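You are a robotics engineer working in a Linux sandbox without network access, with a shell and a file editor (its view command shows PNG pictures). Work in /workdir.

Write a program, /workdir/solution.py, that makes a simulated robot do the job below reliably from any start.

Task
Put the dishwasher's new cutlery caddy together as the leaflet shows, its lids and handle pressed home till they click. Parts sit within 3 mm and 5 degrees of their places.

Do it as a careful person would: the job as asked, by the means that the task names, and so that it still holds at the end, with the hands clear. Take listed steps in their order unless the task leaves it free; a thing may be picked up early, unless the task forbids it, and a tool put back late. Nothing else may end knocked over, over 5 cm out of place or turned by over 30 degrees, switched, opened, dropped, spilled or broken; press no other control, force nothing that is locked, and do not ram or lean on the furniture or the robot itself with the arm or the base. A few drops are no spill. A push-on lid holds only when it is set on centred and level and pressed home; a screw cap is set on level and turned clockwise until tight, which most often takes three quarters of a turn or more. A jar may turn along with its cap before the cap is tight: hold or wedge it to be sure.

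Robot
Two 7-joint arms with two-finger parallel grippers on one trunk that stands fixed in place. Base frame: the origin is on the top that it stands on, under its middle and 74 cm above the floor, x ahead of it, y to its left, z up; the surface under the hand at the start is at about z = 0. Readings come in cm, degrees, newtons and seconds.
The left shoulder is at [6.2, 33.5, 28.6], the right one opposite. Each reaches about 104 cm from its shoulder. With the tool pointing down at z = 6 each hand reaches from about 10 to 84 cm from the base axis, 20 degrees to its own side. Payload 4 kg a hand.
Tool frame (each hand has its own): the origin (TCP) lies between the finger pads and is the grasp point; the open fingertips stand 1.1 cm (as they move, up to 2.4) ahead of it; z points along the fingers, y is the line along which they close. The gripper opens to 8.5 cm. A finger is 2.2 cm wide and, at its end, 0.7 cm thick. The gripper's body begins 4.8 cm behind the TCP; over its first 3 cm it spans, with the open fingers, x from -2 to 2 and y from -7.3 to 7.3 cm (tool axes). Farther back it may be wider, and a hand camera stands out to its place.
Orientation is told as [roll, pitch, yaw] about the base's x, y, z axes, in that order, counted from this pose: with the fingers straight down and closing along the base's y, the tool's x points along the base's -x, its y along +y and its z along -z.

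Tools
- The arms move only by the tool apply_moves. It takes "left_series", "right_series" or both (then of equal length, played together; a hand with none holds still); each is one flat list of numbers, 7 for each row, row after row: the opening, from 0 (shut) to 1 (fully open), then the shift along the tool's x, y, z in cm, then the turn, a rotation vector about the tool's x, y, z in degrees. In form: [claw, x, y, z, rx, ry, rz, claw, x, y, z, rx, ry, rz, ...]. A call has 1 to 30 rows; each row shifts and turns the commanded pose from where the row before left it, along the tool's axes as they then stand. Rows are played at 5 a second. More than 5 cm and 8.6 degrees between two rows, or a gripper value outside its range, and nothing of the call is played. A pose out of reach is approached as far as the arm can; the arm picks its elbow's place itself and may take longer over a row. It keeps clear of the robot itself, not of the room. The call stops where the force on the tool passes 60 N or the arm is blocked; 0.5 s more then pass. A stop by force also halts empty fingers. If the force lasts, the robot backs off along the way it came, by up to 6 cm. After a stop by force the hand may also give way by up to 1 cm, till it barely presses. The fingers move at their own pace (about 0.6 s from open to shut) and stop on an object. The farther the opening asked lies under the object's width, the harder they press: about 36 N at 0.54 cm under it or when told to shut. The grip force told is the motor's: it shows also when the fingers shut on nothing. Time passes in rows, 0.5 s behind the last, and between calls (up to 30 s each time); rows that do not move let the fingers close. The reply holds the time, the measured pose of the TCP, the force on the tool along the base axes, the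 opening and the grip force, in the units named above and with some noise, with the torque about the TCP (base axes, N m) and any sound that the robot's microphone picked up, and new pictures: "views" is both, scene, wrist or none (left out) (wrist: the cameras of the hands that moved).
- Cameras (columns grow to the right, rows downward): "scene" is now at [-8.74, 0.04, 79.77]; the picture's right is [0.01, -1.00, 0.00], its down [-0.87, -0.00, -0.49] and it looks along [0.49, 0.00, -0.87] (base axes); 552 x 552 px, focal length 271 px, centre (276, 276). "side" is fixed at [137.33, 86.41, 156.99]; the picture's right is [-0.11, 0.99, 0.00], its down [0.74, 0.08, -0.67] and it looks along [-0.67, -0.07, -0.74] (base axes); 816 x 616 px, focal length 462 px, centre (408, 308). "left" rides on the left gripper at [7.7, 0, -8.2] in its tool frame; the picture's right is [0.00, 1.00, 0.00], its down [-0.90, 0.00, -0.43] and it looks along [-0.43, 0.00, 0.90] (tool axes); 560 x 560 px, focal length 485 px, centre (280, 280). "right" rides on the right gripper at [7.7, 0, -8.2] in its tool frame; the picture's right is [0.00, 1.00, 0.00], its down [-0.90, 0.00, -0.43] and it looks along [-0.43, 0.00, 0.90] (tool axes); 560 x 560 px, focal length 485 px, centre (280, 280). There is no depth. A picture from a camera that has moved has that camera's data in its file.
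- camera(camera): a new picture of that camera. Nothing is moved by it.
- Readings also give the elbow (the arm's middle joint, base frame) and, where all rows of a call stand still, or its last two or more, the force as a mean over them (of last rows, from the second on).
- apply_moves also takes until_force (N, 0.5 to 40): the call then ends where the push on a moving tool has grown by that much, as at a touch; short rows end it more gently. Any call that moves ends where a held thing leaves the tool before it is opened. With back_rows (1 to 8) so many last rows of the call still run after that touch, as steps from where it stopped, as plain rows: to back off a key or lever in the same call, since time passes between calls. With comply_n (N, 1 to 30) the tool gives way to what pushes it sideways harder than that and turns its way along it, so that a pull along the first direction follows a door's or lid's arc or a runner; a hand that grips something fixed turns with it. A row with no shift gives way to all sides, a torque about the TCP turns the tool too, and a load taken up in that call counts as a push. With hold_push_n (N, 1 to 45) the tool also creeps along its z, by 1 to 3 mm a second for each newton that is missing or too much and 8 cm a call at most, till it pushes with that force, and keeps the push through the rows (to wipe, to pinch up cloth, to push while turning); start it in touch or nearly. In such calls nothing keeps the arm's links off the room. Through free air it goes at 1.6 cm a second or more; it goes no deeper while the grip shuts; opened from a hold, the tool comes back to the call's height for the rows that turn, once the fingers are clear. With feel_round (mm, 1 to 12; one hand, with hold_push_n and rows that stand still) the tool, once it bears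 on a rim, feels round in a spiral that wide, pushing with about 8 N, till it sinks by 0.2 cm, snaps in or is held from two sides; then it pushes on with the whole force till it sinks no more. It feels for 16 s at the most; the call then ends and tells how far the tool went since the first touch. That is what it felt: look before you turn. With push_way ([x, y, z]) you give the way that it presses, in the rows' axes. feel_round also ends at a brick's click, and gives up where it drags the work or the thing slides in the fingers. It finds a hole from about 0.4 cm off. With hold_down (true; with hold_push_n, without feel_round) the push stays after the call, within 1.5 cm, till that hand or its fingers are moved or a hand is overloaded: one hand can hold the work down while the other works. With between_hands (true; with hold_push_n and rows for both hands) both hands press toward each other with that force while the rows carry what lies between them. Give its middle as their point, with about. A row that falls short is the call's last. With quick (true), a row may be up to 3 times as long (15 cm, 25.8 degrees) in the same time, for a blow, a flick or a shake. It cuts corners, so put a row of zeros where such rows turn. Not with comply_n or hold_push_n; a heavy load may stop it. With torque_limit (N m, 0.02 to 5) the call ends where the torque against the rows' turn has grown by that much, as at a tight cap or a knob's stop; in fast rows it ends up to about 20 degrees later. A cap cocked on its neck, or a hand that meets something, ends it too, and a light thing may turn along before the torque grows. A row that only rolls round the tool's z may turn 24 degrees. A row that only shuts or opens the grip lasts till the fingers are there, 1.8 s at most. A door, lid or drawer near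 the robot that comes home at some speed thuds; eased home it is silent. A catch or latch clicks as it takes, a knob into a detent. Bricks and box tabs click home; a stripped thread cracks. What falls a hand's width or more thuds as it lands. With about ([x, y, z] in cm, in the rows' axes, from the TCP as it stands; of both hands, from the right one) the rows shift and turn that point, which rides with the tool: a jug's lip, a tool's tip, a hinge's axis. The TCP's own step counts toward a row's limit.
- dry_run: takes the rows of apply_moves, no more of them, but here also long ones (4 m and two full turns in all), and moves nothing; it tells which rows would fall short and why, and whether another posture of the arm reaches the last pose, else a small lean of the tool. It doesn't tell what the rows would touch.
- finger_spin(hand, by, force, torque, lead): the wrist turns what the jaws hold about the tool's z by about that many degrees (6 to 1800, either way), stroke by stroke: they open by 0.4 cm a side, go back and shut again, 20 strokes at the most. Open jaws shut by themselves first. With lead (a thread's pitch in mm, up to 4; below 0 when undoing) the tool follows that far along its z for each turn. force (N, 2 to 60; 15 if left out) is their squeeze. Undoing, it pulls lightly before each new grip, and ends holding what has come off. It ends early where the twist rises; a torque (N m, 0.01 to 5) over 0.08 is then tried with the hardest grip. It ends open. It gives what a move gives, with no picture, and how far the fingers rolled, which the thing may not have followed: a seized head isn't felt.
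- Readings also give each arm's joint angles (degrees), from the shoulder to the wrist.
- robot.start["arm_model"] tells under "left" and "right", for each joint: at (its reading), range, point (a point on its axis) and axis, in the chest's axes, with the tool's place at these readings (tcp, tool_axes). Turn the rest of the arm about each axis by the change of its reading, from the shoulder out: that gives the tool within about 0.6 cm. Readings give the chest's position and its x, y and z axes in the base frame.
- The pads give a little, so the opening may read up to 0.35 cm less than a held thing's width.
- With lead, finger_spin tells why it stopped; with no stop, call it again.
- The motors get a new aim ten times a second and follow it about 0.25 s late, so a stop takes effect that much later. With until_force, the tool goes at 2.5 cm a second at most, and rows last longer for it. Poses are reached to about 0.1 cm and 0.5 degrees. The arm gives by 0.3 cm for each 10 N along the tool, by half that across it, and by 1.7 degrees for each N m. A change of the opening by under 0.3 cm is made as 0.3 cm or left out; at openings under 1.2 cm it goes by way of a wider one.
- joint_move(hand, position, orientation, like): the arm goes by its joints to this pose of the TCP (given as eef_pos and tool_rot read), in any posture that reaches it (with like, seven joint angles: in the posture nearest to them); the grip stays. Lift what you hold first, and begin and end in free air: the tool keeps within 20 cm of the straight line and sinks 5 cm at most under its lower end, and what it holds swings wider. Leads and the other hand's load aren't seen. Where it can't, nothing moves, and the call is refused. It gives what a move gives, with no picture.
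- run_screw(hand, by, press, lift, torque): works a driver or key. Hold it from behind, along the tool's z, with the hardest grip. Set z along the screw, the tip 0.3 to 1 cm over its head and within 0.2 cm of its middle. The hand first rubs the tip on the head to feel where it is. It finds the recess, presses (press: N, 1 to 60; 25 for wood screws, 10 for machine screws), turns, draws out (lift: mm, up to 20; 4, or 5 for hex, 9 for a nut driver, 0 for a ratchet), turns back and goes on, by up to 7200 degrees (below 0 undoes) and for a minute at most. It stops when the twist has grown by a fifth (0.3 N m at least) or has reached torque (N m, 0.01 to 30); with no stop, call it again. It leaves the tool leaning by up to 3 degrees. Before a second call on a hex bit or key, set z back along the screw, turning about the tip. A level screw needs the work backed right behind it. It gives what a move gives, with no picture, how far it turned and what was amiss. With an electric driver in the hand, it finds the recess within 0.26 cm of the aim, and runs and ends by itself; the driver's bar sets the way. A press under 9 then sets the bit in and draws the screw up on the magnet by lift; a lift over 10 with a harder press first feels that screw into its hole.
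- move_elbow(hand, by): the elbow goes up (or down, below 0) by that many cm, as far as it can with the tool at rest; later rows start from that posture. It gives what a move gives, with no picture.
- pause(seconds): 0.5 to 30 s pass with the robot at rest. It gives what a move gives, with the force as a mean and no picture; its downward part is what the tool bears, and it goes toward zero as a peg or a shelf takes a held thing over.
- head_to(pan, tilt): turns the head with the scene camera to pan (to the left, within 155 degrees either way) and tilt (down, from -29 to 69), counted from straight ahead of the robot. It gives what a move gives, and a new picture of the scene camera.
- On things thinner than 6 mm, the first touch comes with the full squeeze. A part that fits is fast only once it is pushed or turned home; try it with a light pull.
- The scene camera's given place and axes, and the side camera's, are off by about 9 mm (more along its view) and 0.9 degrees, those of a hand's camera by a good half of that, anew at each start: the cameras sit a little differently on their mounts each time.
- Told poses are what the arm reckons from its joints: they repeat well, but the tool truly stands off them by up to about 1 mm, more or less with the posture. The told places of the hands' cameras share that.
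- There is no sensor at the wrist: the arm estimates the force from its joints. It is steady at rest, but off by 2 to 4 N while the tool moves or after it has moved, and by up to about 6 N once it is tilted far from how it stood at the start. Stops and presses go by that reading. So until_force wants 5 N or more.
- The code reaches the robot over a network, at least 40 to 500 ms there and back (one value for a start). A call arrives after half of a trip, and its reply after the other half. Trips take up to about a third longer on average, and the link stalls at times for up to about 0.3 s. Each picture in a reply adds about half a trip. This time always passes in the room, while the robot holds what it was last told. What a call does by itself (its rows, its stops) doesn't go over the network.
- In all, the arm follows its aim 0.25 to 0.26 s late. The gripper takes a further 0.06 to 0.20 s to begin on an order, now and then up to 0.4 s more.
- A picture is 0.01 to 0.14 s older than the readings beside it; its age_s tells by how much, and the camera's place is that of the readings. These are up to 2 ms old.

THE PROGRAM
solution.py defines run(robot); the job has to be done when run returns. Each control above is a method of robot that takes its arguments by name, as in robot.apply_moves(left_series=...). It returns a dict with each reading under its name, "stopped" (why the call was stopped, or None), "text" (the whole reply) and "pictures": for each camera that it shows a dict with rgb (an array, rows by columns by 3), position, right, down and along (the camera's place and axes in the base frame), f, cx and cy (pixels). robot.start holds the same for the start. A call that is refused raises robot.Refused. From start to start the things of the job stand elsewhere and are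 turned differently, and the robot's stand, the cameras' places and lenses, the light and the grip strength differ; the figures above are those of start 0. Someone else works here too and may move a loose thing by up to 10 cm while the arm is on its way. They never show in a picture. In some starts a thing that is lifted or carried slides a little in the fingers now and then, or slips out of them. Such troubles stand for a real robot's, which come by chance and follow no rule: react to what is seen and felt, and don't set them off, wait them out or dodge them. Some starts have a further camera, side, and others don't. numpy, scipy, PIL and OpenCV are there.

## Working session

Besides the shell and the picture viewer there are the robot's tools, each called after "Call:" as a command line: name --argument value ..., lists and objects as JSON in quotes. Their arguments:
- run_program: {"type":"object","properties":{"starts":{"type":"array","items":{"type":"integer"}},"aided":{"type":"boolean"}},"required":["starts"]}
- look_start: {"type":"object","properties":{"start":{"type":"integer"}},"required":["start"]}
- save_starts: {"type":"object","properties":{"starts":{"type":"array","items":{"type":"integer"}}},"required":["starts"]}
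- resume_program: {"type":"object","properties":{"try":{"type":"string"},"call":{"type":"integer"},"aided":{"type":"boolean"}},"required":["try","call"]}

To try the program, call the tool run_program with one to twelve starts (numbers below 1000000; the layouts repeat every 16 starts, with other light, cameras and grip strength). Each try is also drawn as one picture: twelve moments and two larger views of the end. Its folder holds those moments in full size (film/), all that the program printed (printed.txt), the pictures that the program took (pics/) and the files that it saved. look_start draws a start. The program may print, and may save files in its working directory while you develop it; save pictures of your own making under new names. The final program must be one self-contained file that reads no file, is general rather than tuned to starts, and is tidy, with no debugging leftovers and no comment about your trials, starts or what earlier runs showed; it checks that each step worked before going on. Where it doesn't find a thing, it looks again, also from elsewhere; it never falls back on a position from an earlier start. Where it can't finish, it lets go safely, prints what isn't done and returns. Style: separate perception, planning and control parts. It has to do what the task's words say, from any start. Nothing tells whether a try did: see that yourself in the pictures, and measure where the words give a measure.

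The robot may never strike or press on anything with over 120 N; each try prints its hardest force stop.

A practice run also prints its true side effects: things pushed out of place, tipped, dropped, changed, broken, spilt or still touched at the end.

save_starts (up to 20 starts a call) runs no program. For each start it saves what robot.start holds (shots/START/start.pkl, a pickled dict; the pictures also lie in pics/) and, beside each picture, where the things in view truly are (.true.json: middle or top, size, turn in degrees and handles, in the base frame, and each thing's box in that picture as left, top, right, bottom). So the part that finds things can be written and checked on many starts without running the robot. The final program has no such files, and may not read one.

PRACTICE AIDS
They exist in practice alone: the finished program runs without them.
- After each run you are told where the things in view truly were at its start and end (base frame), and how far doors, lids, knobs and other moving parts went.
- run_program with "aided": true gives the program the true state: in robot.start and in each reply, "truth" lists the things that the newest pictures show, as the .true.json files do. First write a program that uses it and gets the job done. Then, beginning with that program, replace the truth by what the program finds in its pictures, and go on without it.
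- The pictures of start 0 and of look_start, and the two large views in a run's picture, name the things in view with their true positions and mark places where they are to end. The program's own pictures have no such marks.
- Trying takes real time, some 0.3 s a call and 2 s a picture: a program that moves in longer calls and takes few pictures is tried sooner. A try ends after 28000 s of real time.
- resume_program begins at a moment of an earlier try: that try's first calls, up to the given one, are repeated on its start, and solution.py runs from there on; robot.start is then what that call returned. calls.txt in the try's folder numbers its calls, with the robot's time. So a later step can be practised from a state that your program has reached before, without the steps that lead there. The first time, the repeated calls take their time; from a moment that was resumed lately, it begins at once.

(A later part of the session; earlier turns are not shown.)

```bash
cd /workdir && wc -l src/* && cat build.sh
```

```text
   165 src/a_geometry.py
   270 src/b_models.py
   388 src/c_perception.py
   133 src/d_grasps.py
   342 src/e_planning.py
   245 src/f_control.py
   188 src/g_scout.py
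   357 src/h_job.py
  2088 total
#!/bin/sh
# build.sh final | dev | exp FILE
cd /workdir
case $1 in
 final) cat src/*.py > solution.py;;
 dev) cat src/*.py w/z_dev.py w/z_trace.py > solution.py;;
 exp) cat src/*.py w/z_dev.py $2 > solution.py;;
esac
python3 -m py_compile solution.py && wc -l solution.py
```

```bash
cd /workdir && cat src/a_geometry.py src/b_models.py
```

```text
"""Puts the cutlery caddy together in the order of its leaflet.

The long divider, the three cross dividers, the four blue lids, the two orange lids and the handle
are found in pictures, measured again in the fingers, set in by touch and checked.
Lengths are in cm, angles in degrees and forces in newtons; poses are 4 x 4 matrices in the base frame.
"""
import contextlib
import copy
import functools
import itertools
from dataclasses import dataclass, field, replace

import cv2
import numpy as np
from scipy import ndimage
from scipy.optimize import least_squares
from scipy.spatial.transform import Rotation


# ----------------------------------------------------------------------------------------------
# Geometry
# ----------------------------------------------------------------------------------------------

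def frame(shift=(0, 0, 0), turn=(0, 0, 0)):
    """The pose with this origin and this rotation vector."""
    pose = np.eye(4)
    pose[:3, :3] = cv2.Rodrigues(np.radians(np.array(turn, float)))[0]
    pose[:3, 3] = shift
    return pose


def inverse(pose):
    back = np.eye(4)
    back[:3, :3] = pose[:3, :3].T
    back[:3, 3] = -pose[:3, :3].T @ pose[:3, 3]
    return back


def place(pose, points):
    return np.asarray(points, float) @ pose[:3, :3].T + pose[:3, 3]


def shifted(pose, x=0.0, y=0.0, z=0.0):
    """The pose moved along the base axes."""
    return frame((x, y, z)) @ pose


def at_height(pose, z):
    return shifted(pose, z=z - pose[2, 3])


def backed(tool, by):
    """The tool's pose drawn back along its fingers."""
    return tool @ frame((0, 0, -by))


def turn_between(first, second):
    """The rotation vector from one pose to the other, in the first one's axes."""
    return Rotation.from_matrix(first[:3, :3].T @ second[:3, :3]).as_rotvec(degrees=True)


def angle_between(first, second):
    return float(np.degrees(np.arccos(np.clip((np.sum(first[:3, :3] * second[:3, :3]) - 1) / 2, -1, 1))))


def distance(first, second):
    return float(np.linalg.norm(first[:3, 3] - second[:3, 3]))


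def heading(pose):
    return float(np.degrees(np.arctan2(pose[1, 0], pose[0, 0])))


def tilt(pose):
    return float(np.degrees(np.arccos(np.clip(pose[2, 2], -1, 1))))


def wrapped(angle, period=360.0):
    return (angle + period / 2) % period - period / 2


def unit(vector):
    return np.asarray(vector, float) / np.linalg.norm(vector)


def from_axes(y, z, origin=(0, 0, 0)):
    """The pose with this y axis and a z axis as near to the given one as it can be."""
    x = unit(np.cross(y, z))
    pose = frame(origin)
    pose[:3, :3] = np.column_stack([x, unit(y), np.cross(x, unit(y))])
    return pose


def swung(start, end, pivot):
    """The least turn about a point that takes one direction into another."""
    axis = np.cross(start, end)
    angle = np.degrees(np.arctan2(np.linalg.norm(axis), np.dot(start, end)))
    return frame(pivot, angle * axis / (np.linalg.norm(axis) + 1e-12)) @ frame(-np.asarray(pivot))


def level(pose):
    """The upright pose with the same origin and heading."""
    return frame(pose[:3, 3], (0, 0, heading(pose)))


def turned_like(pose, other):
    """Of a part's two ways round, the one nearer to another pose."""
    return min(pose, pose @ frame(turn=(0, 0, 180)), key=lambda way: angle_between(way, other))


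@dataclass
class Box:
    pose: np.ndarray
    half: np.ndarray

    @staticmethod
    def spanning(xs, ys, zs):
        ends = np.array([xs, ys, zs], float)
        return Box(frame(ends.mean(1)), np.ptp(ends, axis=1) / 2)

    def moved(self, pose):
        return Box(pose @ self.pose, self.half)

    def grown(self, margin):
        return Box(self.pose, self.half + margin)

    def crossing(self, start, ray):
        """How far along each ray from a point it enters the box, and how far it leaves it."""
        back = inverse(self.pose)
        start, ray = place(back, start), np.asarray(ray, float) @ back[:3, :3].T
        ray[np.abs(ray) < 1e-9] = 1e-9
        one, other = (-self.half - start) / ray, (self.half - start) / ray
        return np.minimum(one, other).max(-1), np.maximum(one, other).min(-1)

    def hides(self, eye, points):
        """Whether the box stands between the eye and each point."""
        enters, leaves = self.crossing(eye, points - eye)
        return (enters < leaves) & (leaves > 0) & (enters < 0.998)

    def contains(self, points):
        return (np.abs(place(inverse(self.pose), points)) < self.half).all(-1)

    def corners(self):
        return place(self.pose, self.half * list(itertools.product((-1, 1), repeat=3)))


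def corners_of(boxes):
    return np.vstack([box.corners() for box in boxes])


def clearance(poses, boxes, obstacles):
    """The least gap, up to 5, between the obstacles and some boxes that ride through these poses."""
    moving = (np.array(poses)[:, None] @ np.array([box.pose for box in boxes])).reshape(-1, 1, 4, 4)
    seen = (np.array([inverse(box.pose) for box in obstacles]) @ moving).reshape(-1, 4, 4)
    own = np.tile([box.half for box in boxes], (len(poses), 1)).repeat(len(obstacles), 0)
    other = np.tile([box.half for box in obstacles], (len(moving), 1))
    offsets, edges = seen[:, :3, 3:], seen[:, :3, :3] * own[:, None]
    near = (np.abs(offsets[..., 0]) - other - np.abs(edges).sum(2)).max(1) < 5
    turned = seen[near, :3, :3].transpose(0, 2, 1)
    fixed = np.broadcast_to(np.eye(3), turned.shape)
    axes = np.concatenate([fixed, turned, np.cross(fixed[:, :, None], turned[:, None]).reshape(-1, 9, 3)], 1)
    lengths = np.linalg.norm(axes, axis=2)
    gaps = (np.abs(axes @ offsets[near]).sum(2) - np.abs(axes @ edges[near]).sum(2)
            - (np.abs(axes) * other[near, None]).sum(2)) / np.maximum(lengths, 1e-3)
    return float(np.where(lengths > 1e-3, gaps, -np.inf).max(1).min(initial=5.0))


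# ----------------------------------------------------------------------------------------------
# The parts and the hand
# ----------------------------------------------------------------------------------------------

UP = np.array([0.0, 0.0, 1.0])
LATTICE_PITCH = (1.14, 1.28)


class Outline:
    """Points on a part's edges.

    Each row holds a point, its edge's direction, the way into the face that it borders and that face's normal.
    Then come, for an edge that counts only as silhouette, the normal of the face beyond it and, for the edge of a
    hole, the hole's axis.
    """

    def __init__(self, rows=np.zeros((0, 18))):
        self.rows = rows

    def skyline(self):
        """The same edges of a top face, each counting only where the wall under it is turned away."""
        point, direction, inward, normal, _, axis = np.hsplit(self.rows, 6)
        return Outline(np.hstack([point, direction, inward, normal, -inward, axis]))

    def through(self, thickness):
        """The edges, as seen from any side, of a plate that has this outline on its top."""
        point, direction, inward, normal, _, axis = np.hsplit(self.rows, 6)
        plate = Outline(np.vstack([self.rows, np.hstack([point, direction, -normal, -inward, normal, axis])]))
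        plate.add(plate, frame((0, 0, -thickness)) @ np.diag([1, 1, -1, 1]))
        return plate

    def squeezed(self, share):
        """The same edges on a part that a grip has squeezed along its x."""
        return Outline(self.rows * np.r_[share, np.ones(17)])

    def edge(self, start, end, inward, normal=UP, beyond=(0, 0, 0), spacing=0.4, hole=False):
        start, end = np.array(start, float), np.array(end, float)
        length = np.linalg.norm(end - start)
        count = max(1, round(length / spacing))
        points = start + np.outer((np.arange(count) + 0.5) / count, end - start)
        rest = np.concatenate([(end - start) / length, inward, normal, beyond, hole * UP])
        self.rows = np.vstack([self.rows, np.hstack([points, np.tile(rest, (count, 1))])])

    def rectangle(self, xs, ys, z, spacing=0.4, hole=False):
        """Adds the border of a level face, or of a hole in one."""
        for end, way in ((0, 1), (1, -1)):
            way = -way if hole else way
            self.edge((xs[end], ys[0], z), (xs[end], ys[1], z), (way, 0, 0), spacing=spacing, hole=hole)
            self.edge((xs[0], ys[end], z), (xs[1], ys[end], z), (0, way, 0), spacing=spacing, hole=hole)

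    def add(self, other, pose):
        turned = (other.rows.reshape(-1, 6, 3) @ pose[:3, :3].T).reshape(-1, 18)
        turned[:, :3] += pose[:3, 3]
        self.rows = np.vstack([self.rows, turned])

    def lattice(self, xs, ys):
        """Adds the holes of a divider's panel that lies level."""
        spans = []
        for (low, high), pitch in zip((xs, ys), LATTICE_PITCH):
            starts = np.linspace(low + 0.5, high - 0.2, round((high - low - 0.7) / pitch) + 1)
            spans.append(zip(starts[:-1], starts[1:] - 0.3))
        for hole in itertools.product(*spans):
            self.rectangle(*hole, 0, spacing=0.7, hole=True)

    def silhouette(self, box, along, rounding=0.0, spacing=0.5):
        """Adds those edges of a box, which may be rounded, that run along one of its axes."""
        first, second, length = np.eye(3)[[(along + 1) % 3, (along + 2) % 3, along]]
        corners = []
        for quarter, signs in enumerate(((1, 1), (-1, 1), (-1, -1), (1, -1))):
            middle = box.pose[:3, 3] + (signs[0] * first + signs[1] * second) * (box.half - rounding)
            for angle in np.radians(90 * quarter + np.linspace(0, 90, 4 if rounding else 1)):
                corners.append(middle + rounding * (np.cos(angle) * first + np.sin(angle) * second))
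        sides = np.roll(corners, -1, 0) - corners
        sides /= np.linalg.norm(sides, axis=1, keepdims=True)
        normals = np.cross(sides, length)
        reach = length * (box.half - rounding)
        for i, corner in enumerate(corners):
            self.edge(corner - reach, corner + reach, sides[i], normals[i], normals[i - 1], spacing)
            self.edge(corner - reach, corner + reach, -sides[i - 1], normals[i - 1], normals[i], spacing)


@dataclass(eq=False)
class Shape:
    """A kind of part. Its frame lies in the middle of its top face, with z up."""
    name: str
    colour: tuple               # weights of red, green and blue that make it stand out; none if any contrast counts
    outline: Outline
    solids: list                # boxes that it fills
    height: float               # of its top face over its foot
    spread: tuple               # how far it may stand from a rough upright pose, along and about its axes
    screens: list = field(default_factory=list)     # boxes that hide its own edges

    @property
    def length(self):
        return 2 * float(np.linalg.norm(self.outline.rows[:, :2], axis=1).max())

    @property
    def heading_step(self):
        return min(4.0, 45.0 / self.length)


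BOARD_TOP = 0.8
SHELL_HEIGHT = 9.5
DIVIDER_HEIGHT = 9.1
DIVIDER_HALF = 0.2
CELL_PITCH = 5.9
SLOT_HALF = 0.25
LID_HALF = (2.85, 2.9)
LID_DEPTH = 0.8
TAB = Box.spanning((-1.55, 1.55), (-0.25, 0.25), (0, 1.5))
HANDLE_HEIGHT = 10.2


def shell_shape():
    outline = Outline()
    outline.rectangle((-5.6, 5.6), (-11.6, 11.6), 0, hole=True)
    for s in (1, -1):
        outline.edge((5.9 * s, -11.9, 0), (5.9 * s, 11.9, 0), (-s, 0, 0))
        outline.edge((-1.12, 13.35 * s, 0), (1.12, 13.35 * s, 0), (0, -s, 0), spacing=0.25)
        outline.rectangle((-0.92, 0.92), sorted((12.1 * s, 13.12 * s)), 0, spacing=0.3, hole=True)
        for t in (1, -1):
            outline.edge((1.2 * t, 11.9 * s, 0), (5.9 * t, 11.9 * s, 0), (0, -s, 0))
            outline.edge((1.12 * t, 12.0 * s, 0), (1.12 * t, 13.35 * s, 0), (-t, 0, 0), spacing=0.25)
    solids = [Box.spanning((-5.9, 5.9), (-11.9, 11.9), (-SHELL_HEIGHT, 0)),
              Box.spanning((-1.12, 1.12), (-13.35, 13.35), (-3, 0))]
    return Shape("shell", (0, 0, 1), outline, solids, SHELL_HEIGHT, (1, 1, 0.08, 0.1, 0.1, 2))


def divider_shape(name, half_length, slots):
    """A plate that runs along x, with slots in its top edge at the given places."""
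    outline = Outline()
    ends = [-half_length] + [s + d for s in slots for d in (-SLOT_HALF, SLOT_HALF)] + [half_length]
    for xs in zip(ends[::2], ends[1::2]):
        for s in (1, -1):
            outline.edge((xs[0], DIVIDER_HALF * s, 0), (xs[1], DIVIDER_HALF * s, 0), (0, -s, 0), spacing=0.3)
        for x, s in zip(xs, (1, -1)):
            outline.edge((x, -0.1, 0), (x, 0.1, 0), (s, 0, 0), spacing=0.05)
    plate = Box.spanning((-half_length, half_length), (-DIVIDER_HALF, DIVIDER_HALF), (-DIVIDER_HEIGHT, 0))
    outline.silhouette(plate, along=2)
    return Shape(name, (0, 0, 1), outline, [plate], DIVIDER_HEIGHT, (1, 1, 0.03, 2, 0.2, 3))


def lid_shape(name, colour, holes, pitch, width):
    """A square grid with a tab on top that runs along x."""
    outline = Outline()
    outline.rectangle((-LID_HALF[0], LID_HALF[0]), (-LID_HALF[1], LID_HALF[1]), 0, spacing=0.2)
    for i, j in itertools.product(np.arange(holes) - (holes - 1) / 2, repeat=2):
        xs, ys = (k * p + np.array([-w, w]) / 2 for k, p, w in zip((i, j), pitch, width))
        outline.rectangle(xs, ys, 0, hole=True)
    plate = Box.spanning((-LID_HALF[0], LID_HALF[0]), (-LID_HALF[1], LID_HALF[1]), (-LID_DEPTH, 0))
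    return Shape(name, colour, outline, [plate, TAB], LID_DEPTH, (1, 1, 1, 6, 6, 5), [TAB.grown(0.05)])


def handle_shape():
    """A bar that runs along x, with a leg at each end."""
    outline = Outline()
    bar = Box.spanning((-13.05, 13.05), (-0.8, 0.8), (-1.2, 0))
    legs = [Box.spanning((12.25 * s, 12.95 * s), (-0.75, 0.75), (-HANDLE_HEIGHT, -1.2)) for s in (1, -1)]
    outline.silhouette(bar, along=0, rounding=0.3, spacing=0.4)
    outline.silhouette(bar, along=1, rounding=0.3, spacing=0.1)
    for leg in legs:
        outline.silhouette(leg, along=2, spacing=0.8)
    return Shape("handle", (-1.2, 0, 0.5), outline, [bar] + legs, HANDLE_HEIGHT, (1, 1, 0.03, 2, 0.2, 3),
                 [bar.grown(-0.12)])


SHELL = shell_shape()
LONG_DIVIDER = divider_shape("long divider", 11.5, (-CELL_PITCH, 0, CELL_PITCH))
CROSS_DIVIDER = divider_shape("cross divider", 5.5, ())
BLUE_LID = lid_shape("blue lid", (-0.6, 0, 1), 3, (1.635, 1.67), (1.365, 1.40))
ORANGE_LID = lid_shape("orange lid", (1, 0, 0), 7, (0.705, 0.72), (0.41, 0.43))
HANDLE = handle_shape()
LIDS = (BLUE_LID, ORANGE_LID)

SHELL_WALLS = [Box.spanning(np.multiply(xs, s), np.multiply(ys, s), (low, 0)) for s in (1, -1) for xs, ys, low in (
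    ((5.6, 5.9), (-11.9, 11.9), -SHELL_HEIGHT), ((-5.9, 5.9), (11.6, 11.9), -SHELL_HEIGHT),
    ((-1.12, 1.12), (11.9, 13.35), -3))]

SHELL_FLOOR = Box.spanning((-5.9, 5.9), (-11.9, 11.9), (-SHELL_HEIGHT, 0.3 - SHELL_HEIGHT))

# Where a divider's slots are, and whether they open to the top (1) or to the bottom (-1).
SLOTS = {LONG_DIVIDER: ((-CELL_PITCH, 0, CELL_PITCH), 1), CROSS_DIVIDER: ((0,), -1)}

# Against the pale caddy a lid is told by its hue and by the edges that no wall adjoins.
OVER_CADDY = {lid: replace(lid, colour=hue, outline=lid.outline.skyline())
              for lid, hue in zip(LIDS, ((-1, 0, 1), (1, 0, -1)))}

# The clips on the board in which a part stands at first, in that part's frame.
CLIPS = {shape: [Box.spanning((x * s - half, x * s + half), (-wide, wide), (-shape.height, 2.2 - shape.height))
                 for s in (1, -1)]
         for shape, x, half, wide in ((LONG_DIVIDER, 8.8, 0.7, 0.6), (CROSS_DIVIDER, 3.35, 0.7, 0.6),
                                      (HANDLE, 12.6, 0.9, 1.3))}


@dataclass
class Fallen:
    """How a part looks when it may lie any way round."""
    model: Shape        # its silhouette with all holes, and its solids in detail
    pattern: Shape      # its broad side alone
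    sides: list         # the poses in the part's frame at which such a side may be what is seen
    pitch: tuple        # of its holes: by so much a fit may be off
    tints: tuple = ((-1, 0, 1.7), (1.35, -1, 0))    # weights of red, green and blue with sums above zero on it


def fallen_divider(shape):
    slots, slotted_side = SLOTS[shape]
    half, rise = shape.solids[0].half[::2]
    side = Outline()
    side.rectangle((-half, half), (-rise, rise), 0)
    ends = [-half] + [slot + d for slot in slots for d in (-SLOT_HALF, SLOT_HALF)] + [half]
    panels = [((-half, half), sorted((0, -slotted_side * rise)))]
    panels += [(xs, sorted((0, slotted_side * rise))) for xs in zip(ends[::2], ends[1::2])]
    for panel in panels:
        side.lattice(*panel)
    for x, inward in zip(ends[1:-1], itertools.cycle((-1, 1))):
        side.edge((x, 0, 0), (x, slotted_side * rise, 0), (inward, 0, 0), hole=True)
    face, whole = frame((0, -DIVIDER_HALF, -rise), (90, 0, 0)), Outline()
    whole.add(side.through(2 * DIVIDER_HALF), face)
    solids = [Box.spanning(*panel, (-2 * DIVIDER_HALF, 0)).moved(face) for panel in panels]
    return Fallen(replace(shape, colour=(), outline=whole, solids=solids), replace(shape, colour=(), outline=side),
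                  [face, face @ frame(turn=(0, 0, 180))], LATTICE_PITCH)


def fallen_lid(shape, pitch, tint, plate=0.25):
    skirt = [Box.spanning(np.multiply(xs, s), np.multiply(ys, s), (-LID_DEPTH, -plate - 0.05))
             for s in (1, -1) for xs, ys in (((2.4, 2.65), (-2.7, 2.7)), ((-2.65, 2.65), (2.45, 2.7)))]
    grid = Box.spanning((-LID_HALF[0], LID_HALF[0]), (-LID_HALF[1], LID_HALF[1]), (-plate, 0))
    pattern = replace(shape, colour=())
    model = replace(pattern, outline=shape.outline.through(plate), solids=[grid, TAB, *skirt], screens=shape.screens + skirt)
    return Fallen(model, pattern, [side @ frame(turn=(0, 0, turn)) for turn in (0, 90)
                                   for side in (frame(), frame((0, 0, -0.4), (180, 0, 0)))], (pitch, pitch), (tint,))


FALLEN = {LONG_DIVIDER: fallen_divider(LONG_DIVIDER), CROSS_DIVIDER: fallen_divider(CROSS_DIVIDER),
          BLUE_LID: fallen_lid(BLUE_LID, 1.65, (-1.15, 0, 1)), ORANGE_LID: fallen_lid(ORANGE_LID, 0.71, (1, 0, -2)),
          HANDLE: Fallen(replace(HANDLE, colour=()), HANDLE, [frame((0, 0, -3), (90, 0, 0))], (1.5, 0.5))}

FINGER_REACH = 2.4
PAD_GIVE = 0.12
CAMERA_IN_TOOL = frame((7.7, 0, -8.2), (0, -25.5, 0)) @ frame(turn=(0, 0, 90))


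def finger_reach(opening):
    """How far the fingertips stand ahead of the tool's origin."""
    return FINGER_REACH - 1.3 * (opening / 8.5) ** 2


def finger_boxes(opening):
    """The fingers and their links, in the tool's frame."""
    tip = finger_reach(opening)
    inner = opening / 2
    knuckle = 6.4 + 0.9 * min(1.0, opening / 5)
    boxes = []
    for s in (1, -1):
        boxes.append(Box.spanning((-1.1, 1.1), (inner * s, (inner + 0.75) * s), (tip - 0.7, tip)))
        boxes.append(Box.spanning((-1.1, 1.1), (inner * s, (inner + 1.4) * s), (tip - 4.2, tip - 0.7)))
        for share, (near, far) in zip((0.25, 0.55, 0.85, 1), ((4.2, 5.4), (5.4, 6.6), (6.6, 7.8), (7.8, 11))):
            outer = inner + 2.2 + share * (knuckle - inner - 2.2)
            boxes.append(Box.spanning((-2, 2), (inner * (1 - share) * s, outer * s), (tip - far, tip - near)))
    return boxes


def hand_boxes(opening):
    """All of the hand with its camera and wrist, in the tool's frame."""
    return finger_boxes(opening) + [
        Box.spanning((-3.8, 3.8), (-3.8, 3.8), (-24, -8.6)),
        Box.spanning((3.8, 10.2), (-1.4, 1.4), (-12.5, -8.0)),
        Box.spanning((3.8, 8.2), (-4.6, 4.6), (-17.5, -13.8))]
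```

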